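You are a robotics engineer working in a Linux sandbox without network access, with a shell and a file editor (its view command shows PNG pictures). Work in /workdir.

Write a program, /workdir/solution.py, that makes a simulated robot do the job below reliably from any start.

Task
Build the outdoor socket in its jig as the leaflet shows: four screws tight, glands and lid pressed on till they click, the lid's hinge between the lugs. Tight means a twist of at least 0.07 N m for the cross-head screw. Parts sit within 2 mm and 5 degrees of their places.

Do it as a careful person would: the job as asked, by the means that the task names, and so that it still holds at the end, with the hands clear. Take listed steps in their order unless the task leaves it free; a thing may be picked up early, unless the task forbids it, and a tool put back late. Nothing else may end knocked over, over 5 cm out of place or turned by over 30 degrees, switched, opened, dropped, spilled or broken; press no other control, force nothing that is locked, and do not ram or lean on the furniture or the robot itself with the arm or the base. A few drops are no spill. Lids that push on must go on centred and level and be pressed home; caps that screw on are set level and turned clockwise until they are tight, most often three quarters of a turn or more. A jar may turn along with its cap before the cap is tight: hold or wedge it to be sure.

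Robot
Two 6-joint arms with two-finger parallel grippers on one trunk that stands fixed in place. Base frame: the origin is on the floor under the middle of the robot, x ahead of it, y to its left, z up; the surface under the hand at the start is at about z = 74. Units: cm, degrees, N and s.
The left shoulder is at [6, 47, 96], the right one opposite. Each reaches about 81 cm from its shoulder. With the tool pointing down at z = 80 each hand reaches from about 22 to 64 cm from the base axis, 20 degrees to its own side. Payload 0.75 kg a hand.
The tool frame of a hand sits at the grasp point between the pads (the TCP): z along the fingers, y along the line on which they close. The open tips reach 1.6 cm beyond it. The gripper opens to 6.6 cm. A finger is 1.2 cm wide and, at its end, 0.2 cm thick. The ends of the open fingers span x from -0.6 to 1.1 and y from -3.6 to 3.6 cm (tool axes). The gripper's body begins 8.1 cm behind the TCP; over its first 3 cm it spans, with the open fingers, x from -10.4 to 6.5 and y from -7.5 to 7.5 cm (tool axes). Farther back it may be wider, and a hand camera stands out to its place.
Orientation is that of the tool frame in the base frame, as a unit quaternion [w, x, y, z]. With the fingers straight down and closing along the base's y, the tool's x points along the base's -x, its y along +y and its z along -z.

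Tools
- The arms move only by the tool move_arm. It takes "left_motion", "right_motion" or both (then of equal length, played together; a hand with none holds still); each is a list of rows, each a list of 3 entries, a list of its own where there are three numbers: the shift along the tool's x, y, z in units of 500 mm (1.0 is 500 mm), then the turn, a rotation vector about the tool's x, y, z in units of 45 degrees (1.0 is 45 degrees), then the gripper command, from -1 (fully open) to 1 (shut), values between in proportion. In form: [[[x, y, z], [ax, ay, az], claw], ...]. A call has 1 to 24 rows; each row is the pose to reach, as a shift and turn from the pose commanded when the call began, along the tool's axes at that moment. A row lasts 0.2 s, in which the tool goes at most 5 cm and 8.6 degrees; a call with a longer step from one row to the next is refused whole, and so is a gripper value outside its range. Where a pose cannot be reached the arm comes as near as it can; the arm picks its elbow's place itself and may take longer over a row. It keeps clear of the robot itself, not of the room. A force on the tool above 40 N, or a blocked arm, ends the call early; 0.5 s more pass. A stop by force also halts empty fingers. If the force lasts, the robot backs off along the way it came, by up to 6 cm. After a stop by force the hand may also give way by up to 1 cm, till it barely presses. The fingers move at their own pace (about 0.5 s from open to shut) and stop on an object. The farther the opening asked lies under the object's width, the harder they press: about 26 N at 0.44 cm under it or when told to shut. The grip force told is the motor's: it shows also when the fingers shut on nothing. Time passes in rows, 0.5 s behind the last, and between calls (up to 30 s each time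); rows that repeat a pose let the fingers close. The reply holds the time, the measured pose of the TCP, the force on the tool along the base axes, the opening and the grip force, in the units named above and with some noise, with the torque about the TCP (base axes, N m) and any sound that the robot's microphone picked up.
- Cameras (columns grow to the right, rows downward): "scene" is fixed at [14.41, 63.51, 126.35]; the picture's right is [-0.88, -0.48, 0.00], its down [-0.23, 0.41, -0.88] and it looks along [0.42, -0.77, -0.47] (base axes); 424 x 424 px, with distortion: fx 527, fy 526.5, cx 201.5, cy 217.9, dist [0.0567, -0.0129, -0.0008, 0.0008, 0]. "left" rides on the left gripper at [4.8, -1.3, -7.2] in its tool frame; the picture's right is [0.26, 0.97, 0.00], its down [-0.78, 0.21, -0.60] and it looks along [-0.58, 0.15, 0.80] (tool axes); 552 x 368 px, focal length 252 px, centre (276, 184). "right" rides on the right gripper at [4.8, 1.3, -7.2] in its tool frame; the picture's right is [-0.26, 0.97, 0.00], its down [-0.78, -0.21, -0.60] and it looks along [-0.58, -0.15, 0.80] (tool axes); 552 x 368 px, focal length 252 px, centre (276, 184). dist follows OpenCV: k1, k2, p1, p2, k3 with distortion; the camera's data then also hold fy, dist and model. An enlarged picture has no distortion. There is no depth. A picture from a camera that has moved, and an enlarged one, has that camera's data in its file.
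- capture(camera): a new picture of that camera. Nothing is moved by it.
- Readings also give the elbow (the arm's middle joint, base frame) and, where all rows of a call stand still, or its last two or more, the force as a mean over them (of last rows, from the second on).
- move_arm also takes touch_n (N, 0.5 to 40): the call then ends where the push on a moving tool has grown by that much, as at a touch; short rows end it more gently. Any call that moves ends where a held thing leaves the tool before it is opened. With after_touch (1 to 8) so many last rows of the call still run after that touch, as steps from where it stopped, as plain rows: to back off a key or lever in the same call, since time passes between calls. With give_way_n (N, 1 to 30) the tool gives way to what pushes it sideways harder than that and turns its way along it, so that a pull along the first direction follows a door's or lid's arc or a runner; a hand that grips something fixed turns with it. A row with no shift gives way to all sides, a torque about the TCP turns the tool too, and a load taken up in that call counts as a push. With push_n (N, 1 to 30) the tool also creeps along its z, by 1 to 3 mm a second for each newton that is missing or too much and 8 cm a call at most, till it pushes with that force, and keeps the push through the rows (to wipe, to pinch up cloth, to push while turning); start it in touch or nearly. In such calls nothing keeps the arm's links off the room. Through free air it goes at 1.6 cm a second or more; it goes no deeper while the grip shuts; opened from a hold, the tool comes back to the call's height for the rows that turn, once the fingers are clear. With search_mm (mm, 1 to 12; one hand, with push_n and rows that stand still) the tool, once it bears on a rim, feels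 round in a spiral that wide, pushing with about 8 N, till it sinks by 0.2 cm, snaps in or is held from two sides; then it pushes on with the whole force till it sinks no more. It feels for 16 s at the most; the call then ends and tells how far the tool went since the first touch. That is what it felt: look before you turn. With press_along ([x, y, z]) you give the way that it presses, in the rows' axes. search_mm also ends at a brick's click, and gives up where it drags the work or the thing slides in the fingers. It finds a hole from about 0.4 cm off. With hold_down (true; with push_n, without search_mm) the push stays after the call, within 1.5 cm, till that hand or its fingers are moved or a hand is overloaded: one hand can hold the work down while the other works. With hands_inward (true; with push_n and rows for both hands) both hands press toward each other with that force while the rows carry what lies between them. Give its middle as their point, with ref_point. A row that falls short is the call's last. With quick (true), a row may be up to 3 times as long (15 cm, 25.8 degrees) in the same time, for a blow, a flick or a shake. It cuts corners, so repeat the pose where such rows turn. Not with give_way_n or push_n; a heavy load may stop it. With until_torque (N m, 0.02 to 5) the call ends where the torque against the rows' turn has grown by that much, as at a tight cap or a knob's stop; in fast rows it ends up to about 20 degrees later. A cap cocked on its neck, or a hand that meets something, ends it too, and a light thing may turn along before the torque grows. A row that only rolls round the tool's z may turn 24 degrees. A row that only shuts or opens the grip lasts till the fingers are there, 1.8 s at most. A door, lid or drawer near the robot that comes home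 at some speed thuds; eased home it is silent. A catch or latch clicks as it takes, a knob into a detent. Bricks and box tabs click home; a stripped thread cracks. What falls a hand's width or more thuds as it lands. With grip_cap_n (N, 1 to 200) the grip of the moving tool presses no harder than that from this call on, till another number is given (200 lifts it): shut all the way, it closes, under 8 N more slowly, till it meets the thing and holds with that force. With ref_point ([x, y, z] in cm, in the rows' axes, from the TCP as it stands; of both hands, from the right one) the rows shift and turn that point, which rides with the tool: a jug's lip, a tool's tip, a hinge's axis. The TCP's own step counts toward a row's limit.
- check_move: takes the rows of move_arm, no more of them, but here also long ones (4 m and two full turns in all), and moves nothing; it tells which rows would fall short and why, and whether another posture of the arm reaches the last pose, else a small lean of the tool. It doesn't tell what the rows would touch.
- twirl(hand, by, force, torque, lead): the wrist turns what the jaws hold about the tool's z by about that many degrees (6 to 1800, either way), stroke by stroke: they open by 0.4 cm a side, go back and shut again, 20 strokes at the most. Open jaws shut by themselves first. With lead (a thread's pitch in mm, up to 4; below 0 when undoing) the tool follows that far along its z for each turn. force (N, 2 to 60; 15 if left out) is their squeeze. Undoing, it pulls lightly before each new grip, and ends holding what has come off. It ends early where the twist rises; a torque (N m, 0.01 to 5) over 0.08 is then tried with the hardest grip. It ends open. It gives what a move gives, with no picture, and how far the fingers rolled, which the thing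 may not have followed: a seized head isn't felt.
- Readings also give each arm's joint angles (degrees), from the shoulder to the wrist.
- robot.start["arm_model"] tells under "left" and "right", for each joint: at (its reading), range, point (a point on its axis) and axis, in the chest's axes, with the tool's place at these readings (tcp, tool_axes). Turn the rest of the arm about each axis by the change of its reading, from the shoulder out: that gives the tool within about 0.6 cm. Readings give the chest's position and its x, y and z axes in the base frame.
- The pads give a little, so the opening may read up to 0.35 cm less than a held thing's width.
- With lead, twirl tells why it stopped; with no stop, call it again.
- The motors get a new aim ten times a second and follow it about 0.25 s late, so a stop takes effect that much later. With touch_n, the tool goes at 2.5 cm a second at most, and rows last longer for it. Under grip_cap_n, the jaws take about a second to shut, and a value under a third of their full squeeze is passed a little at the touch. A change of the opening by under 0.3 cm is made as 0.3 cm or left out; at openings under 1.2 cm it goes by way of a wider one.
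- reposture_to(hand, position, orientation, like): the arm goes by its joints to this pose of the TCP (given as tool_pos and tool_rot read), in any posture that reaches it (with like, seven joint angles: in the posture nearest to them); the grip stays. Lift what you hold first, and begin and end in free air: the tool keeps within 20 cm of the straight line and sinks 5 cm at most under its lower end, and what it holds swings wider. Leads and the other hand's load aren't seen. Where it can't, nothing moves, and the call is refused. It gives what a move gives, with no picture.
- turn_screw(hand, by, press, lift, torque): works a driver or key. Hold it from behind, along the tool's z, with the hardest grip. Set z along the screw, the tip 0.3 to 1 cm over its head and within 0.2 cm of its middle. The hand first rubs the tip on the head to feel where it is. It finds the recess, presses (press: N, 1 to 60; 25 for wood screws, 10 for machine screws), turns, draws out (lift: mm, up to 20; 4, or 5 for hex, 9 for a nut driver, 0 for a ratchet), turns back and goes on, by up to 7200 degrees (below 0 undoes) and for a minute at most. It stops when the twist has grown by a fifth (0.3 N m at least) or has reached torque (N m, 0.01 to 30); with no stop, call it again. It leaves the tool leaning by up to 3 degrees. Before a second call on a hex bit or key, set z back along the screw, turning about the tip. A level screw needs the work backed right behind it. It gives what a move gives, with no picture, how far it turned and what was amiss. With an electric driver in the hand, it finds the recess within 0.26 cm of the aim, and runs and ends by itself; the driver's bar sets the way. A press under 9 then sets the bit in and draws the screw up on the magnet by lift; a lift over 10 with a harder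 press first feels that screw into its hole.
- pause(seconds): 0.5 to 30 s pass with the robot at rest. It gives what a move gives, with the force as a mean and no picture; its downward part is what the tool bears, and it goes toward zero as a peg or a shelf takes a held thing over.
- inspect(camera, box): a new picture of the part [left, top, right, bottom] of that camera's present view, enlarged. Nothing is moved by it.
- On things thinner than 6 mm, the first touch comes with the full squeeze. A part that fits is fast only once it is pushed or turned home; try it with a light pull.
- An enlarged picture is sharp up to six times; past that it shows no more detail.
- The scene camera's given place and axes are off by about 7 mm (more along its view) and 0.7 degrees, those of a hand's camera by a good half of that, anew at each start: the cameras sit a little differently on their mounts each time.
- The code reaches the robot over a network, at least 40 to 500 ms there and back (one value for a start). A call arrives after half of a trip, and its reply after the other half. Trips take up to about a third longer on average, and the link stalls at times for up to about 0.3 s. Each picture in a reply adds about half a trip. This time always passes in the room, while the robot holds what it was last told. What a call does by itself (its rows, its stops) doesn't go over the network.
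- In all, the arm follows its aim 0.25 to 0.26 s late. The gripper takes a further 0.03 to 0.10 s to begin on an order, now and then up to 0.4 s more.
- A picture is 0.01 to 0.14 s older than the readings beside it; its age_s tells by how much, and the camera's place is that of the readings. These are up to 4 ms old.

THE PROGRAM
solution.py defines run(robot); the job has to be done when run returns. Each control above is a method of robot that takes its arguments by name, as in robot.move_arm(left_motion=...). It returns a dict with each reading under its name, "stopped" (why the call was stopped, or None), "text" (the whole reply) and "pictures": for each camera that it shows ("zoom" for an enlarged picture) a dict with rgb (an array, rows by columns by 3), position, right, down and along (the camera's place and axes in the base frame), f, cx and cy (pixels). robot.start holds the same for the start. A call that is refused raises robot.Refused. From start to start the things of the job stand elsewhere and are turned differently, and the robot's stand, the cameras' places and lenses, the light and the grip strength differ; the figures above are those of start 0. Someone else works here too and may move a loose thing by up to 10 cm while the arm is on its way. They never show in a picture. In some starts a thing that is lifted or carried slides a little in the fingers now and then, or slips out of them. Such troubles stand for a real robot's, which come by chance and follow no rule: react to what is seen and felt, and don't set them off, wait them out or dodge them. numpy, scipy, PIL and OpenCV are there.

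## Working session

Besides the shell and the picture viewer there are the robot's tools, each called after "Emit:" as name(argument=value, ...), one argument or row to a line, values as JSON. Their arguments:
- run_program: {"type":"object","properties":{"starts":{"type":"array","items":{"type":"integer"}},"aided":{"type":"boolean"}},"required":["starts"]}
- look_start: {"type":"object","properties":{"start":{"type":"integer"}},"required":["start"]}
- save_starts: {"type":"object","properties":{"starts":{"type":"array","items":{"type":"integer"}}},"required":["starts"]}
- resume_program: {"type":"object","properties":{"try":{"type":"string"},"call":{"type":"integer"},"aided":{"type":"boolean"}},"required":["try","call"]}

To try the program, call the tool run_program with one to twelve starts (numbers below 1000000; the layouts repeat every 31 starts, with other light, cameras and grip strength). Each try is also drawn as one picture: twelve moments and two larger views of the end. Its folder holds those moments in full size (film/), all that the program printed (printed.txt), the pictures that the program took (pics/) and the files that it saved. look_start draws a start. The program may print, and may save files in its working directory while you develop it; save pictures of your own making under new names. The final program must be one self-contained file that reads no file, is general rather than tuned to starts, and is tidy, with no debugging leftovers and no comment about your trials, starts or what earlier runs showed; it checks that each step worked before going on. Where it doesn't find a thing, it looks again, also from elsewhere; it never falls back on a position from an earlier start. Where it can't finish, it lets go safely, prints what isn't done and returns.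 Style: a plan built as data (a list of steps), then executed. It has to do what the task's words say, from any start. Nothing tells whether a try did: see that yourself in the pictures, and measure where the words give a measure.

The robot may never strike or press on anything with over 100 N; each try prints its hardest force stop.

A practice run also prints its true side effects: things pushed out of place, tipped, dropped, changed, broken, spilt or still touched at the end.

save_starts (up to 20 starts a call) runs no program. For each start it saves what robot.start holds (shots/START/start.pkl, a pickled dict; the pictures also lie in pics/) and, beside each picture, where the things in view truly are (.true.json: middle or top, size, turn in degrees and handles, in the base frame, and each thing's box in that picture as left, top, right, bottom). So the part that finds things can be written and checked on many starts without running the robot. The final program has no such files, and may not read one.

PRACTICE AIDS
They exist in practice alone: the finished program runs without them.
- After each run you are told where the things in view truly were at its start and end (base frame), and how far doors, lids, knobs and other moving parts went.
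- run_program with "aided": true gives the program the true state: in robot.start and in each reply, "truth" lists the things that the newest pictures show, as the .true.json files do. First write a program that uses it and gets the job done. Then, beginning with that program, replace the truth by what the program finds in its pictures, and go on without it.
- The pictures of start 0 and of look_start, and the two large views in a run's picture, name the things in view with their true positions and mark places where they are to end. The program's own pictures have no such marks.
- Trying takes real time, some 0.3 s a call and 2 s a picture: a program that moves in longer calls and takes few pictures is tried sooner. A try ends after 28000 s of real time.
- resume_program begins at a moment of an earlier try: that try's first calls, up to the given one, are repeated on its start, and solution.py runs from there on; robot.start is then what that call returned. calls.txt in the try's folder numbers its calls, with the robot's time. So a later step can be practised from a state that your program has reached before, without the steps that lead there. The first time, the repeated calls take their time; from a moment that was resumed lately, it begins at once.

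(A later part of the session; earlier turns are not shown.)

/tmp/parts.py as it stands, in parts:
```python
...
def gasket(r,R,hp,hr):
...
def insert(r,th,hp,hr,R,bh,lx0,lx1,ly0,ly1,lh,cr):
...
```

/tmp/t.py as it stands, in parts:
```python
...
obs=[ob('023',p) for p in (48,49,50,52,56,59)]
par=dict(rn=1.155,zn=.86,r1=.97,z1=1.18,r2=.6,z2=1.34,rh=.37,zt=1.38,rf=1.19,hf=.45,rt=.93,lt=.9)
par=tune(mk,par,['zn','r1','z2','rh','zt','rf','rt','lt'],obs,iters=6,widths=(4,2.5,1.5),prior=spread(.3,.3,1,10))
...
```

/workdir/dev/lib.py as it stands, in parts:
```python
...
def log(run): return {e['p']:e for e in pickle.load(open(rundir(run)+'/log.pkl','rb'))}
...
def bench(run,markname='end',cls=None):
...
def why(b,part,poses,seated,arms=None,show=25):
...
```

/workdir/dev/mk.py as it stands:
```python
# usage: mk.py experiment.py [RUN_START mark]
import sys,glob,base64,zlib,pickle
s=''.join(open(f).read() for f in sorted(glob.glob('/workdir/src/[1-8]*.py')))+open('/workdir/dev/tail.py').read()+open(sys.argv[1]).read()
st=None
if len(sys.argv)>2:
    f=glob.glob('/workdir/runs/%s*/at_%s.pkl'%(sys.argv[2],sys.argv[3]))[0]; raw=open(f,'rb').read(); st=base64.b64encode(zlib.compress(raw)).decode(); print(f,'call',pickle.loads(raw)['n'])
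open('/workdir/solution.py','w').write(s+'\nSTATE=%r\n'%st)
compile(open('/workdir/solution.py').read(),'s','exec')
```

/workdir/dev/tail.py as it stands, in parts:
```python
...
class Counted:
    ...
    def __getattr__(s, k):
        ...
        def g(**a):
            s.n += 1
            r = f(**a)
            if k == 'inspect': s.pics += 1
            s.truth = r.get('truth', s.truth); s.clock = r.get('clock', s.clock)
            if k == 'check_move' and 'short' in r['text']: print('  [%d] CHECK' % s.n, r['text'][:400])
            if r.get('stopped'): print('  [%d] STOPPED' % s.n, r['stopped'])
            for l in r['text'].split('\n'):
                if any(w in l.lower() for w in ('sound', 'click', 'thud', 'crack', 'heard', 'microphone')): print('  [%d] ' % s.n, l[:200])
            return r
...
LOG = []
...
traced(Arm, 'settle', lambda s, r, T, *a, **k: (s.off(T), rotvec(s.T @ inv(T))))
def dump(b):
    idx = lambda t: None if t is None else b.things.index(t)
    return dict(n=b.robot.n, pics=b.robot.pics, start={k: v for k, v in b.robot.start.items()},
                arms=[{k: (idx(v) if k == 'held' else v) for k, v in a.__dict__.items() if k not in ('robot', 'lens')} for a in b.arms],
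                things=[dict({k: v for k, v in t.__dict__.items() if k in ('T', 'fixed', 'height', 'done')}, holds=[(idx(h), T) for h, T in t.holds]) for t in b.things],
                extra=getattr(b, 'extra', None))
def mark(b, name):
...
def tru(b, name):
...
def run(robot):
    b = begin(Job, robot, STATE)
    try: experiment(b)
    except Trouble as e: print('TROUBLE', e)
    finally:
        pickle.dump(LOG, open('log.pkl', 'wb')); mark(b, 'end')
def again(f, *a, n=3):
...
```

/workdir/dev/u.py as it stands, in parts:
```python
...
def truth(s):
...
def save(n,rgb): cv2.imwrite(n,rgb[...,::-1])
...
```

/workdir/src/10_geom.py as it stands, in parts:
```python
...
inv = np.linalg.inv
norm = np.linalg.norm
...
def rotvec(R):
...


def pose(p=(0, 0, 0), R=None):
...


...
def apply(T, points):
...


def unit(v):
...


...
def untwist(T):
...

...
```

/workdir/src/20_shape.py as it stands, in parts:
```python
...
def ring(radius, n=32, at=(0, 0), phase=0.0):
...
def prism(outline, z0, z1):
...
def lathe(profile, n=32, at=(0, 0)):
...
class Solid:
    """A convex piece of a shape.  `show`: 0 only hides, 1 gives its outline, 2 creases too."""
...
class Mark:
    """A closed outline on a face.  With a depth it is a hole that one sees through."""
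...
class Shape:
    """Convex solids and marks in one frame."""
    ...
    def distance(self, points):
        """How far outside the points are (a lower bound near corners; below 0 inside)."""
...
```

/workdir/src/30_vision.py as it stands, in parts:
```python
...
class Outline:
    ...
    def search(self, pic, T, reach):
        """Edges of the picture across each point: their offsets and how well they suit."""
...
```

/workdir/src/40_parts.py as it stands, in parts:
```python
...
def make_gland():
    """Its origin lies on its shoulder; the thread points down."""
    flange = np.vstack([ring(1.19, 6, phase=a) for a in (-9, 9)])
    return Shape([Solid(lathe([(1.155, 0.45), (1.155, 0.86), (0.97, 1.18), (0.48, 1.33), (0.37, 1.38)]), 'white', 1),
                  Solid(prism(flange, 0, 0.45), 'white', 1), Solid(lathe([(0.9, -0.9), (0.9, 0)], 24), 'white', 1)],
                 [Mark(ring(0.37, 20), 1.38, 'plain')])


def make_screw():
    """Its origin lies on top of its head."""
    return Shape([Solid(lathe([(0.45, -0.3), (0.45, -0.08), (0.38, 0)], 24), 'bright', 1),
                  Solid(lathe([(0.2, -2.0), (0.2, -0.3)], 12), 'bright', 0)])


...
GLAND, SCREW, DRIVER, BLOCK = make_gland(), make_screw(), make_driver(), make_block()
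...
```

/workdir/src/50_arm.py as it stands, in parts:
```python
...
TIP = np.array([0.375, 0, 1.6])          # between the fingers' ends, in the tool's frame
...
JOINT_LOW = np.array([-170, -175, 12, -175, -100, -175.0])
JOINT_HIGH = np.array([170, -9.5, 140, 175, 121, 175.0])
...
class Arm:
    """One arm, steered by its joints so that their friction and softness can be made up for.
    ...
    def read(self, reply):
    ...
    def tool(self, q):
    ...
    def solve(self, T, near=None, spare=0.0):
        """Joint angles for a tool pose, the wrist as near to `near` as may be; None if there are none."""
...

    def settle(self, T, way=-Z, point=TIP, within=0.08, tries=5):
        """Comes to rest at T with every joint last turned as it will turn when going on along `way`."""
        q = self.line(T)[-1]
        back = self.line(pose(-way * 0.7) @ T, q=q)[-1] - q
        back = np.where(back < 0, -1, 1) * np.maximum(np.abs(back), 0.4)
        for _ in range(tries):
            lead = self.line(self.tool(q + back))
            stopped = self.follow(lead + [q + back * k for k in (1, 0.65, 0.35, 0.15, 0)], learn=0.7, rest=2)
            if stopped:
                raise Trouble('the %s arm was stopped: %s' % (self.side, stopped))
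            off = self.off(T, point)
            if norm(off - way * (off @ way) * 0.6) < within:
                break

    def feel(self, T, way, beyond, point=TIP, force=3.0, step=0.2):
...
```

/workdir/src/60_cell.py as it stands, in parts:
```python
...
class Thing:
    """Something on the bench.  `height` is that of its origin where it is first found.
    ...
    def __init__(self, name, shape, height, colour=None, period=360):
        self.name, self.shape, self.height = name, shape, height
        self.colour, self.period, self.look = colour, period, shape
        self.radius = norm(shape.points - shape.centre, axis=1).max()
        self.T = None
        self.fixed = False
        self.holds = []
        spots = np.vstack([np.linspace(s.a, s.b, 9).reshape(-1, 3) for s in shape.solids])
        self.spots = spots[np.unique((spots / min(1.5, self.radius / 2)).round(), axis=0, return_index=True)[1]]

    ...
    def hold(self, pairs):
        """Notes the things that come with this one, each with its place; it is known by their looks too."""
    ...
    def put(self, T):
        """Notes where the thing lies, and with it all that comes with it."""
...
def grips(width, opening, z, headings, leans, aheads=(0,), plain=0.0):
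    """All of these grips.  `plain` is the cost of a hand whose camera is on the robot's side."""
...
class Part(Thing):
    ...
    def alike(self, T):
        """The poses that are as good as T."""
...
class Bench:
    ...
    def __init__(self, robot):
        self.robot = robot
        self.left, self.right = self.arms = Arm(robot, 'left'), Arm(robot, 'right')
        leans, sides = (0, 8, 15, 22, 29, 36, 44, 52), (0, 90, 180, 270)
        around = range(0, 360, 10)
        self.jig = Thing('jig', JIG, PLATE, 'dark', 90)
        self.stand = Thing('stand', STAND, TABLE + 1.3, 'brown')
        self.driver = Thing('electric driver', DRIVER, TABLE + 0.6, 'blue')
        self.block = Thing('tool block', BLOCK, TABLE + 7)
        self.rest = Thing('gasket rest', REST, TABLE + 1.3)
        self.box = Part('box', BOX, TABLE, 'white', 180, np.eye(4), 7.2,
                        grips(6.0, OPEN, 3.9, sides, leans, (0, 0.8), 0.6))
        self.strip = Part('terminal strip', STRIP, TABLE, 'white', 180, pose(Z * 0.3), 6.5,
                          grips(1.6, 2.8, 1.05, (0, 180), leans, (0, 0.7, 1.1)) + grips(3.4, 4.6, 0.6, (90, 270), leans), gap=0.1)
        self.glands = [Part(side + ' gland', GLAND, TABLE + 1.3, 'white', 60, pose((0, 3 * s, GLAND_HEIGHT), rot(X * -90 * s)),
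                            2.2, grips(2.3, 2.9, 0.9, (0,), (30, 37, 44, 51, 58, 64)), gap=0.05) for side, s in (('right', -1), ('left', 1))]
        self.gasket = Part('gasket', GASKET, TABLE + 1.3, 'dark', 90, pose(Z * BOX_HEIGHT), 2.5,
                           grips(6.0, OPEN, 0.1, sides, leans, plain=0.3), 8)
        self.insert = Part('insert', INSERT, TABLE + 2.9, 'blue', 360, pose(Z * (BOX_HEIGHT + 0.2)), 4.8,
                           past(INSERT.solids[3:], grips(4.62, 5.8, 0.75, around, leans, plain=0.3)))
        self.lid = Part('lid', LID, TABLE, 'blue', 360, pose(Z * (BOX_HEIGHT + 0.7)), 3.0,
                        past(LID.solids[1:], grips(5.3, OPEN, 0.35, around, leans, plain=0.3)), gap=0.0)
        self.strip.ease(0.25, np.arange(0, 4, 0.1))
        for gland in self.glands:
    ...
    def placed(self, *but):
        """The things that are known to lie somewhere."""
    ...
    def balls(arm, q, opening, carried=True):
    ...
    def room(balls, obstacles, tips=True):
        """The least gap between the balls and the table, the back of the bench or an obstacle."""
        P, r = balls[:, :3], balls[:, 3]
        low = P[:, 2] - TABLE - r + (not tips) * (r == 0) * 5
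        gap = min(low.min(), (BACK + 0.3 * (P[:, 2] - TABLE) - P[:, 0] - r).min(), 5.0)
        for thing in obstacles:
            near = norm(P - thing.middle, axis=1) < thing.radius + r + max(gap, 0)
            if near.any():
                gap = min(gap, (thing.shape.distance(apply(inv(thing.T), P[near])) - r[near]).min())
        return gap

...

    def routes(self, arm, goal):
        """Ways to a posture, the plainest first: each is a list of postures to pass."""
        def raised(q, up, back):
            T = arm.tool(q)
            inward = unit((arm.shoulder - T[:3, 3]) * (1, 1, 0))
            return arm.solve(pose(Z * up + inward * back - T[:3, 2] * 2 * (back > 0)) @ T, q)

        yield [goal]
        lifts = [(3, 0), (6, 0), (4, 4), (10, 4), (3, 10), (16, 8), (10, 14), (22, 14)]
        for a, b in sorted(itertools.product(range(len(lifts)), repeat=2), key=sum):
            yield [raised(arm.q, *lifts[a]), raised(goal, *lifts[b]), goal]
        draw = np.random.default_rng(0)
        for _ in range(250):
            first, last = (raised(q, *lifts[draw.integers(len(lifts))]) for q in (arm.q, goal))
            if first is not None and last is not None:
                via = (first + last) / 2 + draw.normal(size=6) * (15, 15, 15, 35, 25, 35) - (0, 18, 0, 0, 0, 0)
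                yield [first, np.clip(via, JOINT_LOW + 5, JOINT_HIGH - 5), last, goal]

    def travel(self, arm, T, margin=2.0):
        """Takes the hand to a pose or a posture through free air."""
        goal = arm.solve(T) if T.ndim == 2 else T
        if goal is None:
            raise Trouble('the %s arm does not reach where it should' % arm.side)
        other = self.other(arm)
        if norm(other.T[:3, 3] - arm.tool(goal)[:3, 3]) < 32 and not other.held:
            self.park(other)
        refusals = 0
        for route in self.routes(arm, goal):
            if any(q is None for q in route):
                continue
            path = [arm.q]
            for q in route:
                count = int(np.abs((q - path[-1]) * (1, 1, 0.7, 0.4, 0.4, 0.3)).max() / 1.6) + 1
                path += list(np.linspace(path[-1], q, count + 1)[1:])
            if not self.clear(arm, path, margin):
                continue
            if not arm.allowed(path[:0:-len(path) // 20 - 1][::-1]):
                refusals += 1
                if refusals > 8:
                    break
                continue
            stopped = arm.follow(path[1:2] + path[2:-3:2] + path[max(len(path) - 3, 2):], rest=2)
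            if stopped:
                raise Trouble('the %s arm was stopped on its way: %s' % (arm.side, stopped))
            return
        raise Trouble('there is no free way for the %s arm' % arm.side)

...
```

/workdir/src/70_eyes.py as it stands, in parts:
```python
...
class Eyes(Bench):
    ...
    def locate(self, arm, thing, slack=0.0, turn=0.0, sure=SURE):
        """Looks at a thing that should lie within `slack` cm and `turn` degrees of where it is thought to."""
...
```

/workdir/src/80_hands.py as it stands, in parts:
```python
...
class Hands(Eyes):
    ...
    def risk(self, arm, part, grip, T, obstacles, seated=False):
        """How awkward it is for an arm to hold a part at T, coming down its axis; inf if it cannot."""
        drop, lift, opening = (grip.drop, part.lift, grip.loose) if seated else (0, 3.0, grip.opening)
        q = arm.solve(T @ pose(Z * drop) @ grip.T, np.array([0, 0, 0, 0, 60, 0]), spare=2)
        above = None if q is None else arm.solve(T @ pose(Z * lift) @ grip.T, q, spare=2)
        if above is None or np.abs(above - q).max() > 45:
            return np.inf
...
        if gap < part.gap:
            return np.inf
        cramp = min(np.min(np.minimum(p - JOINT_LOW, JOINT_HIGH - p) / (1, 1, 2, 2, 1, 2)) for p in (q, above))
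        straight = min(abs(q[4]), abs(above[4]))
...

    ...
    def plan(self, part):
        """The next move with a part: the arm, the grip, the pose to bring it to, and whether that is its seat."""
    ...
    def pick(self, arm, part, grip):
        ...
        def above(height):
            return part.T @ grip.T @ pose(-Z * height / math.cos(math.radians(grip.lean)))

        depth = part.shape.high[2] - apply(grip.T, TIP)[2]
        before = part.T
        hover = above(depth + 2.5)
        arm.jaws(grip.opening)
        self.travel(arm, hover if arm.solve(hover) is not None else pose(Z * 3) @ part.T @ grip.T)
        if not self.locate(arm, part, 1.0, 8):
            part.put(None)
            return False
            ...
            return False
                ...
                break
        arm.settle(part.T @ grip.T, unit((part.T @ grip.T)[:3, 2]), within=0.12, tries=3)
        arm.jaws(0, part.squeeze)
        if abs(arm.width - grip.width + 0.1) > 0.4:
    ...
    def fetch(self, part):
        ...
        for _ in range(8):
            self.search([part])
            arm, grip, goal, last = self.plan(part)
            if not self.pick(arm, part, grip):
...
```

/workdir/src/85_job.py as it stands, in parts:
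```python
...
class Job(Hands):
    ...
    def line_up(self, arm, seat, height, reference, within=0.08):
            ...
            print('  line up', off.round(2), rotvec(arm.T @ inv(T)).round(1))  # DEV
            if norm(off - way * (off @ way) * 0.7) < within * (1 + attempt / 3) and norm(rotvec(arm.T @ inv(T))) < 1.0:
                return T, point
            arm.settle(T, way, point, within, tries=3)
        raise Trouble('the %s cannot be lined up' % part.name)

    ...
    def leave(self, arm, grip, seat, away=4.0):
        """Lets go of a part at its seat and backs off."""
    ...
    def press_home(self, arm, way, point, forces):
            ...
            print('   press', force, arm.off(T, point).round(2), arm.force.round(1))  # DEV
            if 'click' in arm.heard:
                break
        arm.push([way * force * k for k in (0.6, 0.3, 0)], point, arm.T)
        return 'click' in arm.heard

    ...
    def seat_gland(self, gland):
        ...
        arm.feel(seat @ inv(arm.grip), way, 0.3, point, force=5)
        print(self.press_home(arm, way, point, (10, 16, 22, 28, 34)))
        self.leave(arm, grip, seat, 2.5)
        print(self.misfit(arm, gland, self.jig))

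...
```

View /tmp/a.png

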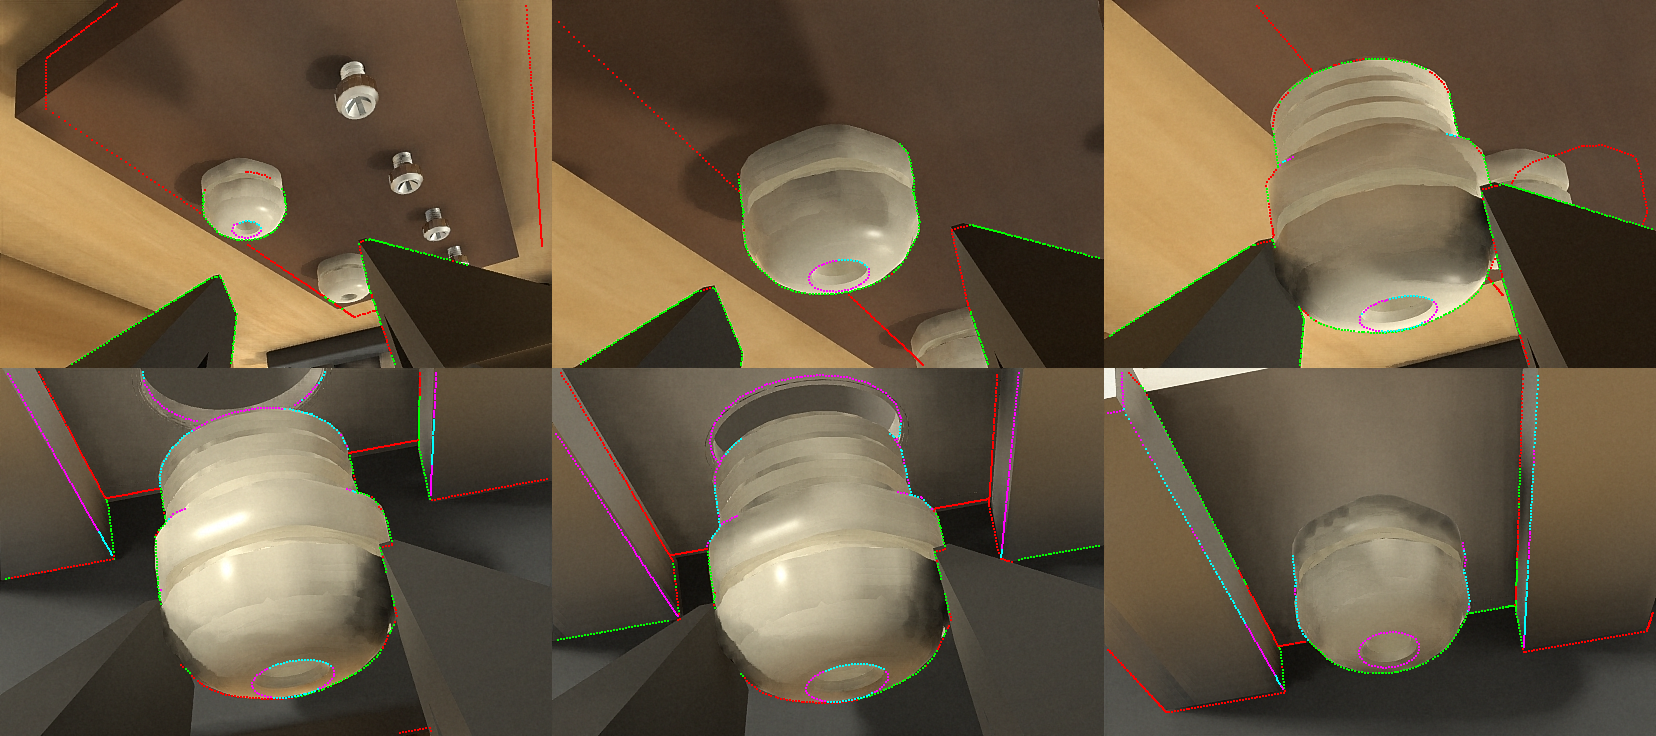

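```bash
cd /workdir; export OMP_NUM_THREADS=1 OPENBLAS_NUM_THREADS=1; cat > /tmp/t2.py <<'E'
import sys; sys.path.insert(0,'/workdir/dev')
from lib import *
for t in truth(18): print(t['name'],t['size'],t.get('foot_top_z'))
b=bench('023'); L=log('023')
e=L[52]; G=e['camera']@e['T']; print(untwist(G)); print(apply(inv(G),TIP))
E
python3 /tmp/t2.py; python3 - <<'E'
s=open('/tmp/t.py').read()
s=s.replace("par=dict(rn=1.155,zn=.86,r1=.97,z1=1.18,r2=.6,z2=1.34,rh=.37,zt=1.38,rf=1.19,hf=.45,rt=.93,lt=.9)","par=dict(rn=1.12,zn=.84,r1=.92,z1=1.15,r2=.58,z2=1.32,rh=.36,zt=1.38,rf=1.16,hf=.44,rt=.94,lt=.9)")
s=s.replace("save(","print([apply(inv(log('023')[p]['camera']@o[1]),TIP) for p,o in zip((50,52,56),obs[2:])])\nsave(")
open('/tmp/t.py','w').write(s)
E
python3 /tmp/t.py
```

```text
large socket box [6.0, 6.0, 5.0] [74.0, 79.0]
terminal strip [3.4, 1.6, 1.4] [74.0, 75.4]
large gasket [6.0, 6.0, 0.2] [75.3, 75.5]
large socket insert [6.0, 6.2, 4.4] [74.0, 78.4]
large cable gland [2.4, 2.4, 2.3] [74.4, 76.7]
large cable gland [2.4, 2.4, 2.3] [74.4, 76.7]
cross-head screw [0.9, 0.9, 2.0] [74.2, 76.2]
cross-head screw [0.9, 0.9, 2.0] [74.2, 76.2]
large socket lid [5.3, 6.4, 1.2] [74.0, 75.2]
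electric cross screwdriver [4.2, 4.2, 13.4] [83.2, 96.6]
{'rn': 1.12, 'zn': 0.851, 'r1': 0.934, 'z1': 1.15, 'r2': 0.58, 'z2': 1.352, 'rh': 0.42, 'zt': 1.413, 'rf': 1.177, 'hf': 0.44, 'rt': 0.958, 'lt': 0.903} 
 sd [0.004 0.002 0.002 0.002 0.002 0.001 0.001 0.003] 
 scores [0.93 0.9  0.7  0.65 0.57 0.77]
[array([-0.005, -0.012,  0.78 ]), array([0.01 , 0.031, 0.761]), array([0.012, 0.03 , 0.762])]Traceback (most recent call last):
  File "/tmp/t2.py", line 3, in <module>
    for t in truth(18): print(t['name'],t['size'],t.get('foot_top_z'))
                                        ~^^^^^^^^
KeyError: 'size'
```

```bash
cd /workdir; export OMP_NUM_THREADS=1 OPENBLAS_NUM_THREADS=1; python3 - <<'E'
import sys; sys.path.insert(0,'dev'); from ed import sub
s=open('src/40_parts.py').read(); i=s.index("    flange = np.vstack([ring(1.19"); j=s.index("def make_screw")
s=s[:i]+'''    flange = np.vstack([ring(1.18, 6, phase=a) for a in (-9, 9)])
    return Shape([Solid(lathe([(1.115, 0.44), (1.115, 0.85), (0.93, 1.145), (0.58, 1.345), (0.41, 1.4)]), 'white', 1),
                  Solid(prism(flange, 0, 0.44), 'white', 1), Solid(lathe([(0.95, -0.9), (0.95, 0)], 24), 'white', 1)],
                 [Mark(ring(0.39, 20), 1.4, 'plain')])


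'''+s[j:]
open('src/40_parts.py','w').write(s)
sub('60_cell.py',"grips(2.3, 2.9, 0.9,","grips(2.23, 3.0, 0.88,")
sub('60_cell.py',"grips(1.6, 2.8, 1.05,","grips(1.6, 2.8, 1.0,")
sub('50_arm.py','''    def settle(self, T, way=-Z, point=TIP, within=0.08, tries=5):
        """Comes to rest at T with every joint last turned as it will turn when going on along `way`."""''',
'''    def settle(self, T, way=-Z, point=TIP, within=0.08, depth=0.2, tries=6):
        """Comes to rest at T with every joint last turned as it will turn when going on along `way`.

        Tells whether a point of the tool got to `within` of its place across that way, and to `depth` along it.
        """''')
sub('50_arm.py',"""            off = self.off(T, point)
            if norm(off - way * (off @ way) * 0.6) < within:
                break
""","""            if self.near(T, way, point, within, depth):
                return True
        return False

    def near(self, T, way, point, within, depth):
        off = self.off(T, point)
        return norm(np.cross(off, way)) < within and abs(off @ way) < depth
""")
sub('80_hands.py',"        arm.settle(part.T @ grip.T, unit((part.T @ grip.T)[:3, 2]), within=0.12, tries=3)\n",
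"        arm.settle(part.T @ grip.T, (part.T @ grip.T)[:3, 2], within=0.15, depth=0.1, tries=8)\n")
sub('85_job.py',"""            if norm(off - way * (off @ way) * 0.7) < within * (1 + attempt / 3) and norm(rotvec(arm.T @ inv(T))) < 1.0:
                return T, point
            arm.settle(T, way, point, within, tries=3)
""","""            if arm.near(T, way, point, within * (1.2 + attempt / 4), 0.25) and norm(rotvec(arm.T @ inv(T))) < 1.2:
                return T, point
            arm.settle(T, way, point, within * (1 + attempt / 4))
""")
sub('85_job.py',"if 'click' in arm.heard:","if 'snap' in arm.heard:")
sub('85_job.py',"return 'click' in arm.heard","return 'snap' in arm.heard")
sub('85_job.py',"(10, 16, 22, 28, 34)","(10, 14, 18, 22, 26)")
sub('/workdir/dev/tail.py',"def dump(b):","""SET = []
_follow = Arm.follow
def _f(self, path, learn=0.6, rest=1, **o):
    sag, q0 = self.sag.copy(), self.q
    r = _follow(self, path, learn, rest, **o)
    if learn == 0.7: SET.append(dict(n=self.robot.n, side=self.side, path=path[-5:], q0=q0, q=self.q, sag=sag, way=self.way, off=self.off(self.tool(path[-1])), held=self.held and self.held.name))
    return r
Arm.follow = _f
def dump(b):""")
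sub('/workdir/dev/tail.py',"pickle.dump(LOG, open('log.pkl', 'wb'));","pickle.dump(LOG, open('log.pkl', 'wb')); pickle.dump(SET, open('set.pkl', 'wb'));")
sub('/workdir/dev/tail.py',"'sound', 'click',","'sound', 'snap', 'click',")
sub('80_hands.py',"        if not self.locate(arm, part, 1.0, 8):\n","""        if any(held is part for held, _ in self.stand.holds) and not self.locate(arm, self.stand, 1.0, 8):
            self.stand.put(None)
            return False
        if not self.locate(arm, part, 1.0, 8):
""")
sub('80_hands.py',"            self.search([part])\n","            self.search([self.stand if any(held is part for held, _ in self.stand.holds) else part])\n")
E
cat > dev/e4.py <<'E'
def experiment(b):
    again(b.seat_gland,b.glands[1]); tru(b,'gland'); mark(b,'gland1')
    again(b.seat_flat,b.gasket,1.0); tru(b,'gasket'); mark(b,'gasket')
    b.jig.hold(b.jig.holds+[(b.gasket,inv(b.jig.T)@b.gasket.T)])
    again(b.seat_flat,b.insert,3.5); tru(b,'insert'); mark(b,'insert')
E
python3 dev/mk.py dev/e4.py 023 gland0
```

```text
/workdir/runs/023_start18/at_gland0.pkl call 173
```

Emit:
resume_program(
  try="023_start18",
  call=173,
  aided=true,
)

```text
start 18: the program ran to its end; ended at 277 s after 1 calls; force stops 0; side effects: none; picture: runs/024_start18/film.png
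truly, at the start (base frame, cm): large socket box middle [41.2, 9.0, 76.5], turned 131.0 degrees; terminal strip middle [38.4, -3.5, 74.7], turned 76.0 degrees; large gasket middle [44.5, 32.6, 75.4], turned -95.0 degrees; large socket insert middle [36.5, -11.1, 76.2], turned 169.0 degrees; large cable gland middle [45.9, -25.0, 75.5], turned 96.0 degrees; large cable gland middle [46.6, -32.2, 75.5], turned 96.0 degrees; cross-head screw middle [41.6, -23.6, 75.2], turned 96.0 degrees; cross-head screw middle [41.9, -27.2, 75.2], turned 96.0 degrees; large socket lid middle [46.6, 22.0, 74.6], turned 105.0 degrees; electric cross screwdriver middle [60.5, -20.8, 89.9], turned -88.0 degrees; way bar (green end pushed in: it drives in; red: o middle [60.0, -20.8, 84.8], slid to 0.5 (shut -0.5, open 0.5); screw stand middle [44.3, -28.9, 74.6], turned -84.0 degrees; cross screwdriver middle [60.8, -29.1, 84.1], turned -88.0 degrees; electric cross screwdriver shaft middle [60.5, -20.8, 79.5], turned to -0.0 degrees (shut 0.0, open 360.0); tool block middle [60.7, -25.0, 77.5], turned -88.0 degrees; gasket rest middle [44.5, 32.6, 74.6], turned -95.0 degrees
truly, at the end (base frame, cm): large socket box middle [50.4, -5.0, 77.9], turned 90.0 degrees; terminal strip middle [50.3, -5.0, 76.4], turned 0.0 degrees; large gasket middle [44.5, 32.6, 75.4], turned -95.0 degrees; large socket insert middle [36.5, -11.1, 76.2], turned 169.0 degrees; large cable gland middle [45.9, -25.0, 75.5], turned 96.0 degrees; large cable gland middle [50.4, -8.3, 77.3], turned 0.0 degrees; cross-head screw middle [41.5, -23.6, 75.2], turned 96.0 degrees; cross-head screw middle [41.9, -27.2, 75.2], turned 96.0 degrees; large socket lid middle [46.6, 22.0, 74.6], turned 105.0 degrees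; way bar (green end pushed in: it drives in; red: o middle [60.1, -20.8, 84.8], slid to 0.5 (shut -0.5, open 0.5); tool block middle [60.7, -25.0, 77.5], turned -88.0 degrees; screw stand middle [44.3, -28.9, 74.6], turned -84.0 degrees; electric cross screwdriver middle [60.6, -20.8, 89.9], turned -88.0 degrees; cross screwdriver middle [60.8, -29.1, 84.1], turned -88.0 degrees; outdoor socket leaflet middle [78.7, 6.7, 87.3], turned -91.0 degrees; spring clip middle [45.4, 43.4, 77.7], turned -90.0 degrees
truly, parts that move: way bar (green end pushed in: it drives in; red: o slides from -5 (shut) to 5 (open) mm: 5 at the start, 5 to 5 on the way, 5 at the end; electric cross screwdriver shaft turns from 0 (shut) to 360 (open) degrees: -0 at the start, -0 to -0 on the way, -0 at the end
[173] plan ('left gland', 'right', 30, 'F', array([32.,  0.]), -60, array([ 0.5 ,  0.  , -0.87]), False)
TROUBLE there is no free way for the right arm
MARK end call 174 clock 277.2
```

```bash
cd /workdir; export OMP_NUM_THREADS=1 OPENBLAS_NUM_THREADS=1; cat > /tmp/t.py <<'E'
import sys; sys.path.insert(0,'/workdir/dev')
from lib import *
b=bench('024'); part=b.glands[1]; arm,grip,goal,last=b.plan(part)
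depth = part.shape.high[2] - apply(grip.T, TIP)[2]
T=part.T @ grip.T @ pose(-Z * (depth+2.5) / math.cos(math.radians(grip.lean)))
g=arm.solve(T); print(arm.q,g,arm.width)
def gaps(q):
    B=b.balls(arm,q,arm.width); d={t.name:round(float(b.room(B,[t])),2) for t in b.placed()}; k=min(d,key=d.get); return k,d[k]
print(gaps(arm.q),gaps(g))
for k,route in enumerate(b.routes(arm,g)):
    if k>25: break
    if any(q is None for q in route): print('none'); continue
    path=[arm.q]
    for q in route:
        count = int(np.abs((q - path[-1]) * (1, 1, 0.7, 0.4, 0.4, 0.3)).max() / 1.6) + 1
        path += list(np.linspace(path[-1], q, count + 1)[1:])
    G=[gaps(q) for q in path]; i=np.argmin([x[1] for x in G]); print(k,len(path),i,G[i],[x[1] for x in G[:8]],[x[1] for x in G[-8:]])
E
python3 /tmp/t.py
```

```text
[ 24.665 -32.214  77.343  72.133  43.986  55.258] [ 18.319 -57.32  111.288  52.768  25.74   85.73 ] 2.95
('electric driver', 0.42) ('screw 2', 2.92)
0 17 1 ('electric driver', 0.23) [0.42, 0.23, 0.41, 0.68, 1.08, 1.52, 1.99, 2.49] [2.85, 2.88, 2.65, 2.51, 2.18, 2.17, 2.47, 2.92]
1 24 1 ('electric driver', -0.43) [0.42, -0.43, -0.43, 0.18, -0.21, 0.23, 0.71, 1.2] [5.0, 5.0, 5.0, 5.0, 5.0, 4.75, 3.77, 2.92]
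2 29 1 ('electric driver', -0.43) [0.42, -0.43, -0.43, 0.18, -0.18, 0.13, 0.54, 0.98] [5.0, 5.0, 5.0, 5.0, 5.0, 4.73, 3.79, 2.92]
3 24 1 ('electric driver', -0.41) [0.42, -0.41, -0.39, 0.4, 0.39, 0.43, 0.83, 1.35] [5.0, 5.0, 5.0, 5.0, 5.0, 4.75, 3.77, 2.92]
4 37 1 ('electric driver', -0.43) [0.42, -0.43, -0.43, 0.18, -0.19, 0.16, 0.6, 1.06] [5.0, 5.0, 5.0, 5.0, 4.68, 4.06, 3.42, 2.92]
5 29 1 ('electric driver', -0.41) [0.42, -0.41, -0.39, 0.4, 0.39, 0.43, 0.78, 1.23] [5.0, 5.0, 5.0, 5.0, 5.0, 4.73, 3.79, 2.92]
6 24 1 ('electric driver', -0.19) [0.42, -0.19, 0.05, 0.36, 0.72, 1.11, 1.51, 1.93] [5.0, 5.0, 5.0, 5.0, 5.0, 4.75, 3.77, 2.92]
7 47 1 ('electric driver', -0.43) [0.42, -0.43, -0.43, 0.18, 0.02, 0.49, 1.07, 1.62] [5.0, 5.0, 5.0, 5.0, 5.0, 4.57, 3.67, 2.92]
8 37 1 ('electric driver', -0.41) [0.42, -0.41, -0.39, 0.4, 0.39, 0.43, 0.79, 1.26] [5.0, 5.0, 5.0, 5.0, 4.68, 4.06, 3.42, 2.92]
9 30 1 ('electric driver', -0.19) [0.42, -0.19, 0.05, 0.36, 0.72, 1.11, 1.51, 1.93] [5.0, 5.0, 5.0, 5.0, 5.0, 4.73, 3.79, 2.92]
10 27 1 ('electric driver', -0.36) [0.42, -0.36, -0.19, -0.14, 0.07, 0.93, 1.52, 1.79] [5.0, 5.0, 5.0, 5.0, 5.0, 4.75, 3.77, 2.92]
11 46 1 ('electric driver', -0.43) [0.42, -0.43, -0.43, 0.18, -0.18, 0.2, 0.65, 1.13] [5.0, 5.0, 5.0, 4.54, 4.13, 3.69, 3.23, 2.92]
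12 47 1 ('electric driver', -0.41) [0.42, -0.41, -0.39, 0.4, 0.39, 0.43, 0.69, 1.05] [5.0, 5.0, 5.0, 5.0, 5.0, 4.57, 3.67, 2.92]
13 38 1 ('electric driver', -0.19) [0.42, -0.19, 0.05, 0.36, 0.72, 1.11, 1.51, 1.93] [5.0, 5.0, 5.0, 5.0, 4.68, 4.06, 3.42, 2.92]
14 29 1 ('electric driver', -0.36) [0.42, -0.36, -0.19, -0.14, 0.07, 0.93, 1.52, 1.79] [5.0, 5.0, 5.0, 5.0, 5.0, 4.73, 3.79, 2.92]
15 28 1 ('electric driver', 0.04) [0.42, 0.04, 0.54, 0.97, 1.55, 1.86, 2.06, 2.59] [4.53, 4.63, 4.79, 5.0, 5.0, 4.75, 3.77, 2.92]
16 64 1 ('electric driver', -0.43) [0.42, -0.43, -0.43, 0.18, 0.18, 0.8, 1.05, 1.32] [5.0, 5.0, 5.0, 5.0, 5.0, 4.65, 3.74, 2.92]
17 45 1 ('electric driver', -0.41) [0.42, -0.41, -0.39, 0.4, 0.39, 0.43, 0.82, 1.32] [5.0, 5.0, 5.0, 4.54, 4.13, 3.69, 3.23, 2.92]
18 48 1 ('electric driver', -0.19) [0.42, -0.19, 0.05, 0.36, 0.72, 1.11, 1.51, 1.93] [5.0, 5.0, 5.0, 5.0, 5.0, 4.57, 3.67, 2.92]
19 38 1 ('electric driver', -0.36) [0.42, -0.36, -0.19, -0.14, 0.07, 0.93, 1.52, 1.79] [5.0, 5.0, 5.0, 5.0, 4.68, 4.06, 3.42, 2.92]
20 32 1 ('electric driver', 0.04) [0.42, 0.04, 0.54, 0.97, 1.55, 1.86, 2.06, 2.59] [5.0, 5.0, 5.0, 5.0, 5.0, 4.73, 3.79, 2.92]
21 32 1 ('electric driver', -0.37) [0.42, -0.37, -0.23, -0.06, 0.11, 1.03, 1.42, 1.67] [5.0, 5.0, 5.0, 5.0, 5.0, 4.75, 3.77, 2.92]
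22 71 1 ('electric driver', -0.43) [0.42, -0.43, -0.43, 0.18, 0.04, 0.54, 1.14, 1.59] [5.0, 5.0, 5.0, 5.0, 4.81, 4.14, 3.46, 2.92]
23 63 1 ('electric driver', -0.41) [0.42, -0.41, -0.39, 0.4, 0.39, 0.43, 0.63, 0.92] [5.0, 5.0, 5.0, 5.0, 5.0, 4.65, 3.74, 2.92]
24 46 1 ('electric driver', -0.19) [0.42, -0.19, 0.05, 0.36, 0.72, 1.11, 1.51, 1.93] [5.0, 5.0, 5.0, 4.54, 4.13, 3.69, 3.23, 2.92]
25 47 1 ('electric driver', -0.36) [0.42, -0.36, -0.19, -0.14, 0.07, 0.93, 1.52, 1.79] [5.0, 5.0, 5.0, 5.0, 5.0, 4.57, 3.67, 2.92]
```

```bash
cd /workdir; export OMP_NUM_THREADS=1 OPENBLAS_NUM_THREADS=1; cat > /tmp/t.py <<'E'
import sys; sys.path.insert(0,'/workdir/dev')
from lib import *
b=bench('024'); arm=b.right
B=b.balls(arm,arm.q,arm.width); d=DRIVER.distance(apply(inv(b.driver.T),B[:,:3]))-B[:,3]
for i in np.argsort(d)[:4]: print(d[i],B[i],apply(inv(arm.T),B[i,:3]))
print(b.driver.T[:3,3],b.jig.T[:3,3])
p=b.glands[0]; p.T=b.stand.T; why(b,p,p.alike(b.jig.T@p.seat),True,[arm],30)
E
python3 /tmp/t.py
```

```text
0.415764045715332 [ 57.178 -20.056  83.584   0.8  ] [-1.6  7.  -8.8]
0.8909313201904296 [ 55.788 -20.085  83.42    0.8  ] [-1.6  5.6 -8.8]
1.3033449172973632 [ 57.26  -18.976  82.697   0.8  ] [-1.6  7.  -7.4]
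1.4674670219421386 [ 55.87  -19.005  82.533   0.8  ] [-1.6  5.6 -7.4]
[ 60.568 -20.63   74.6  ] [50.619 -4.659 75.4  ]
0.18 r 30 F [ 0.3   0.87 -0.4 ] [-0.79 -0.   -0.61] jig [ 29. -31.  88. -61. -44. -11.] 3
0.16 r 37 n [ 0.08  0.8  -0.6 ] [0.99 0.   0.13] jig [ 27. -30.  76.  78.  43.  52.] 3
0.14 r 30 F [ 0.25  0.87 -0.43] [-0.87 -0.   -0.5 ] jig [ 28. -31.  86. -70. -43.   4.] 3
0.13 r 37 n [ 0.16  0.8  -0.58] [0.97 0.   0.26] table/back [ 28. -32.  80.  87.  39.  38.] 3
0.12 r 44 F [-0.    0.72 -0.69] [-1. -0.  0.] jig [  28.  -30.   69.   60.   46. -103.] 3
0.12 r 44 n [-0.    0.72 -0.69] [ 1. -0. -0.] jig [ 28. -30.  69.  60.  46.  75.] 3
0.12 r 30 F [ 0.19  0.87 -0.46] [-0.92 -0.   -0.38] jig [  27.  -30.   83.  102.   44. -162.] 3
0.11 r 37 F [ 0.08  0.8  -0.6 ] [-0.99 -0.   -0.13] jig [  27.  -31.   76.   77.   43. -127.] 3
0.11 r 37 F [ 0.16  0.8  -0.58] [-0.97 -0.   -0.26] jig [  28.  -32.   80.   86.   38. -140.] 3
0.11 r 37 F [ 0.23  0.8  -0.56] [-0.92 -0.   -0.38] jig [  29.  -33.   84.   97.   35. -157.] 3
0.11 r 37 F [ 0.3   0.8  -0.52] [-0.87 -0.   -0.5 ] jig [ 30. -34.  87. -70. -34.   6.] 3
0.11 r 37 F [ 0.37  0.8  -0.48] [-0.79 -0.   -0.61] jig [ 31. -34.  90. -57. -35. -12.] 3
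0.11 r 37 F [ 0.43  0.8  -0.43] [-0.71 -0.   -0.71] jig [ 32. -33.  93. -45. -38. -28.] 3
0.1 r 51 n [-0.    0.63 -0.78] [ 1. -0. -0.] jig [ 30. -30.  66.  48.  45.  87.] 4
0.06 r 44 n [ 0.09  0.72 -0.69] [0.99 0.   0.13] jig [ 29. -32.  75.  66.  39.  64.] 4
0.06 r 44 n [ 0.18  0.72 -0.67] [0.97 0.   0.26] jig [ 30. -34.  80.  76.  32.  50.] 4
0.06 r 44 n [ 0.27  0.72 -0.64] [0.92 0.   0.38] jig [ 31. -35.  84.  90.  28.  32.] 4
0.06 r 44 n [ 0.35  0.72 -0.6 ] [0.87 0.   0.5 ] jig [ 32. -36.  88. 108.  26.   9.] 3
0.06 r 44 n [ 0.42  0.72 -0.55] [0.79 0.   0.61] jig [ 33. -35.  91. 128.  27. -14.] 3
0.06 r 44 n [ 0.49  0.72 -0.49] [0.71 0.   0.71] jig [ 34. -35.  94. -37. -31. 146.] 3
0.04 r 51 n [ 0.55  0.63 -0.55] [0.71 0.   0.71] jig [ 38. -37.  94. -23. -23. 136.] 3
0.02 r 51 n [-0.1   0.63 -0.77] [ 0.99 -0.   -0.13] jig [ 29. -27.  60.  46.  54.  94.] 4
0.02 r 51 n [ 0.1   0.63 -0.77] [0.99 0.   0.13] jig [ 31. -33.  73.  52.  37.  79.] 4
0.01 r 44 F [ 0.09  0.72 -0.69] [-0.99 -0.   -0.13] jig [  29.  -32.   74.   66.   39. -114.] 4
-0.01 r 51 F [-0.1   0.63 -0.77] [-0.99 -0.    0.13] jig [ 29. -27.  58.  46.  55. -84.] 4
-0.01 r 51 F [-0.    0.63 -0.78] [-1. -0.  0.] jig [ 30. -30.  65.  47.  46. -91.] 4
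-0.01 r 58 n [-0.    0.53 -0.85] [ 1. -0. -0.] jig [ 32. -30.  63.  36.  47.  99.] 4
-0.01 r 51 F [ 0.1   0.63 -0.77] [-0.99 -0.   -0.13] jig [  32.  -33.   72.   51.   37. -100.] 4
-0.01 r 44 F [ 0.18  0.72 -0.67] [-0.97 -0.   -0.26] jig [  31.  -34.   79.   75.   32. -128.] 4
-0.01 r 44 F [ 0.27  0.72 -0.64] [-0.92 -0.   -0.38] jig [  32.  -36.   84.   89.   27. -147.] 4
```

```bash
cd /workdir; export OMP_NUM_THREADS=1 OPENBLAS_NUM_THREADS=1; python3 - <<'E'
import sys; sys.path.insert(0,'dev'); from ed import sub
s=open('src/60_cell.py').read(); i=s.index("    def routes("); j=s.index("    def travel(")
s=s[:i]+'''    def exits(self, arm, q):
        """Postures a short straight way off this one, first those that have most room on the way."""
        T, obstacles, found = arm.tool(q), self.placed(), []
        for way in [-T[:3, 2], *unit(np.array([w for w in itertools.product((0, -1, 1), (0, -1, 1), (1, 0)) if any(w)]))]:
            stops = [arm.solve(pose(way * d) @ T, q) for d in (0.6, 1.2, 2.5, 4)]
            if all(p is not None and np.abs(p - q).max() < 45 for p in stops):
                gaps = [min(self.room(self.balls(arm, p, arm.width), obstacles), 2.5) for p in stops]
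                found.append((np.dot(gaps, (4, 2, 1, 1)) + 0.3 * way[2], stops[-1]))
        return [p for _, p in sorted(found, key=lambda f: -f[0])] or [q]

    def routes(self, arm, goal):
        """Ways to a posture, the plainest first: each is a list of postures to pass."""
        def raised(q, reach):
            T = arm.tool(q)
            inward = unit((arm.shoulder - T[:3, 3]) * (1, 1, 0))
            return arm.solve(pose((Z * draw.uniform(0, 1) + inward * draw.uniform(0, 0.7)) * reach) @ T, q)

        yield [goal]
        ends, draw = [self.exits(arm, q) for q in (arm.q, goal)], np.random.default_rng(0)
        yield [ends[0][0], ends[1][0], goal]
        for k in range(400):
            first, last = (exits[min(draw.geometric(0.5), len(exits)) - 1] for exits in ends)
            middle = [raised(q, min(4 + k / 3, 22)) for q in (first, last)]
            if k > 50 and k % 2:
                via = (first + last) / 2 + draw.normal(size=6) * (15, 15, 15, 35, 25, 35) - (0, 18, 0, 0, 0, 0)
                middle.insert(1, np.clip(via, JOINT_LOW + 5, JOINT_HIGH - 5))
            yield [first, *middle, last, goal]

'''+s[j:]
open('src/60_cell.py','w').write(s)
sub('60_cell.py',"        self.T = None\n        self.fixed = False\n","        self.T = None\n        self.fixed, self.pad = False, 0.0\n")
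sub('60_cell.py',"""            near = norm(P - thing.middle, axis=1) < thing.radius + r + max(gap, 0)
            if near.any():
                gap = min(gap, (thing.shape.distance(apply(inv(thing.T), P[near])) - r[near]).min())""",
"""            near = norm(P - thing.middle, axis=1) < thing.radius + thing.pad + r + max(gap, 0)
            if near.any():
                gap = min(gap, (thing.shape.distance(apply(inv(thing.T), P[near])) - r[near]).min() - thing.pad)""")
sub('60_cell.py',"        self.block = Thing(","        self.driver.pad = 0.3\n        self.block = Thing(")
sub('80_hands.py',"""        gap = min(self.room(self.balls(arm, p, opening, False), obstacles, False) for p in (q, above))
        if gap < part.gap:
            return np.inf
""","""        balls = np.vstack([self.balls(arm, p, opening, False) for p in (q, above)])
        tips, body = (self.room(balls[which], obstacles, False) for which in (balls[:, 3] == 0, balls[:, 3] > 0))
        if tips < part.gap or body < 0:
            return np.inf
""")
sub('80_hands.py',"return 0.3 / (min(gap, 2) - part.gap + 0.2) + 3 / min(cramp, 15) + max(20 - straight, 0) / 10 + 2 * drop ** 2",
"""near = 0.3 / (min(tips, 2) - part.gap + 0.2) + 1 / (min(body, 2.5) + 0.3) - 0.35
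        return near + 3 / min(cramp, 15) + max(20 - straight, 0) / 10 + 2 * drop ** 2""")
sub('85_job.py',"self.leave(arm, grip, seat, 2.5)","self.leave(arm, grip, seat, gland.lift)")
E
python3 dev/t_plan.py 18 0 15; python3 dev/mk.py dev/e4.py 023 gland0
```

```text
start 18 (50.4, -5)
  box             | r L22F a0.8 d0.0 ->(50 -5) z[ 0.4  0.  -0.9] 0.3s
  terminal strip  | r L15F a0.7 d1.1 ->(50 -5) z[ 0.3  0.  -1. ] 0.5s
  right gland     | r L37F a0.0 d0.0 ->(50 -8) z[ 0.3  0.8 -0.5] 0.8s
  left gland      | r L30F a0.0 d0.0 ->(32 0) z[ 0.5 -0.  -0.9] 0.8s | l L30F a0.0 d0.0 ->(50 -2) z[-0.  -0.9 -0.5] 0.8s
  gasket          | l L0F a0.0 d0.0 ->(29 -3) z[ 0.  0. -1.] 0.6s | r L15F a0.0 d0.0 ->(50 -5) z[ 0.3 -0.  -1. ] 0.4s
  insert          | r L15F a0.0 d0.0 ->(50 -5) z[ 0.3  0.  -1. ] 0.5s
  lid             | l L0F a0.0 d0.0 ->(29 3) z[ 0.  0. -1.] 0.5s | r L15F a0.0 d0.0 ->(50 -5) z[ 0.3  0.  -1. ] 0.6s
start 0 (50.4, -5)
  box             | r L15F a0.8 d0.0 ->(50 -5) z[ 0.3  0.  -1. ] 0.4s
  terminal strip  | l L0n a0.0 d0.3 ->(29 6) z[ 0.  0. -1.] 0.5s | r L15F a0.7 d1.1 ->(50 -5) z[ 0.3  0.  -1. ] 0.4s
  right gland     | r L37F a0.0 d0.0 ->(50 -8) z[ 0.3  0.8 -0.5] 0.9s
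  left gland      | r L30F a0.0 d0.0 ->(29 -3) z[ 0.5 -0.  -0.9] 0.8s | l L30F a0.0 d0.0 ->(50 -2) z[ 0.  -0.9 -0.5] 0.8s
  gasket          | l L0F a0.0 d0.0 ->(29 6) z[ 0.  0. -1.] 0.6s | r L15F a0.0 d0.0 ->(50 -5) z[ 0.3  0.  -1. ] 0.4s
  insert          | r L29F a0.0 d0.0 ->(35 0) z[-0.   0.5 -0.9] 0.5s | r L15F a0.0 d0.0 ->(50 -5) z[ 0.3  0.  -1. ] 0.5s
  lid             | l L29F a0.0 d0.0 ->(50 -5) z[ 0.4 -0.2 -0.9] 0.4s
start 15 (50.4, -15)
  box             | r L0F a0.0 d0.0 ->(50 -15) z[ 0.  0. -1.] 0.4s
  terminal strip  | l L36n a0.0 d2.7 ->(35 0) z[ 0.6 -0.  -0.8] 0.3s | r L8n a0.7 d1.0 ->(50 -15) z[ 0.1  0.  -1. ] 0.4s
  right gland    no grip will do for the right gland
  left gland      | r L30F a0.0 d0.0 ->(29 -3) z[ 0.5  0.  -0.9] 0.7s | l L37F a0.0 d0.0 ->(50 -12) z[ 0.3 -0.8 -0.5] 0.7s
  gasket          | l L0F a0.0 d0.0 ->(32 0) z[ 0.  0. -1.] 0.7s | r L0F a0.0 d0.0 ->(50 -15) z[ 0.  0. -1.] 0.4s
  insert          | l L15F a0.0 d0.0 ->(32 0) z[ 0.2  0.2 -1. ] 1.0s | r L0F a0.0 d0.0 ->(50 -15) z[ 0.  0. -1.] 0.6s
  lid             | l L8F a0.0 d0.0 ->(32 -0) z[-0.1 -0.  -1. ] 1.0s | r L0F a0.0 d0.0 ->(50 -15) z[ 0.  0. -1.] 0.6s
/workdir/runs/023_start18/at_gland0.pkl call 173
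```

Emit:
resume_program(
  try="023_start18",
  call=173,
  aided=true,
)

```text
start 18: the program ran to its end; ended at 277 s after 1 calls; force stops 0; side effects: none; picture: runs/025_start18/film.png
truly, at the start (base frame, cm): large socket box middle [41.2, 9.0, 76.5], turned 131.0 degrees; terminal strip middle [38.4, -3.5, 74.7], turned 76.0 degrees; large gasket middle [44.5, 32.6, 75.4], turned -95.0 degrees; large socket insert middle [36.5, -11.1, 76.2], turned 169.0 degrees; large cable gland middle [45.9, -25.0, 75.5], turned 96.0 degrees; large cable gland middle [46.6, -32.2, 75.5], turned 96.0 degrees; cross-head screw middle [41.6, -23.6, 75.2], turned 96.0 degrees; cross-head screw middle [41.9, -27.2, 75.2], turned 96.0 degrees; large socket lid middle [46.6, 22.0, 74.6], turned 105.0 degrees; electric cross screwdriver middle [60.5, -20.8, 89.9], turned -88.0 degrees; way bar (green end pushed in: it drives in; red: o middle [60.0, -20.8, 84.8], slid to 0.5 (shut -0.5, open 0.5); screw stand middle [44.3, -28.9, 74.6], turned -84.0 degrees; cross screwdriver middle [60.8, -29.1, 84.1], turned -88.0 degrees; electric cross screwdriver shaft middle [60.5, -20.8, 79.5], turned to -0.0 degrees (shut 0.0, open 360.0); tool block middle [60.7, -25.0, 77.5], turned -88.0 degrees; gasket rest middle [44.5, 32.6, 74.6], turned -95.0 degrees
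truly, at the end (base frame, cm): large socket box middle [50.4, -5.0, 77.9], turned 90.0 degrees; terminal strip middle [50.3, -5.0, 76.4], turned 0.0 degrees; large gasket middle [44.5, 32.6, 75.4], turned -95.0 degrees; large socket insert middle [36.5, -11.1, 76.2], turned 169.0 degrees; large cable gland middle [45.9, -25.0, 75.5], turned 96.0 degrees; large cable gland middle [50.4, -8.3, 77.3], turned 0.0 degrees; large socket lid middle [46.6, 22.0, 74.6], turned 105.0 degrees; way bar (green end pushed in: it drives in; red: o middle [60.1, -20.8, 84.8], slid to 0.5 (shut -0.5, open 0.5); tool block middle [60.7, -25.0, 77.5], turned -88.0 degrees; screw stand middle [44.3, -28.9, 74.6], turned -84.0 degrees; electric cross screwdriver middle [60.6, -20.8, 89.9], turned -88.0 degrees; cross screwdriver middle [60.8, -29.1, 84.1], turned -88.0 degrees; outdoor socket leaflet middle [78.7, 6.7, 87.3], turned -91.0 degrees; spring clip middle [45.4, 43.4, 77.7], turned -90.0 degrees; gasket rest middle [44.5, 32.6, 74.6], turned -95.0 degrees; spring clip middle [45.4, 47.8, 77.7], turned -90.0 degrees
truly, parts that move: way bar (green end pushed in: it drives in; red: o slides from -5 (shut) to 5 (open) mm: 5 at the start, 5 to 5 on the way, 5 at the end; electric cross screwdriver shaft turns from 0 (shut) to 360 (open) degrees: -0 at the start, -0 to -0 on the way, -0 at the end
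[173] plan ('left gland', 'right', 30, 'F', array([32.,  0.]), -60, array([ 0.5 ,  0.  , -0.87]), False)
TROUBLE there is no free way for the right arm
MARK end call 174 clock 277.1
```

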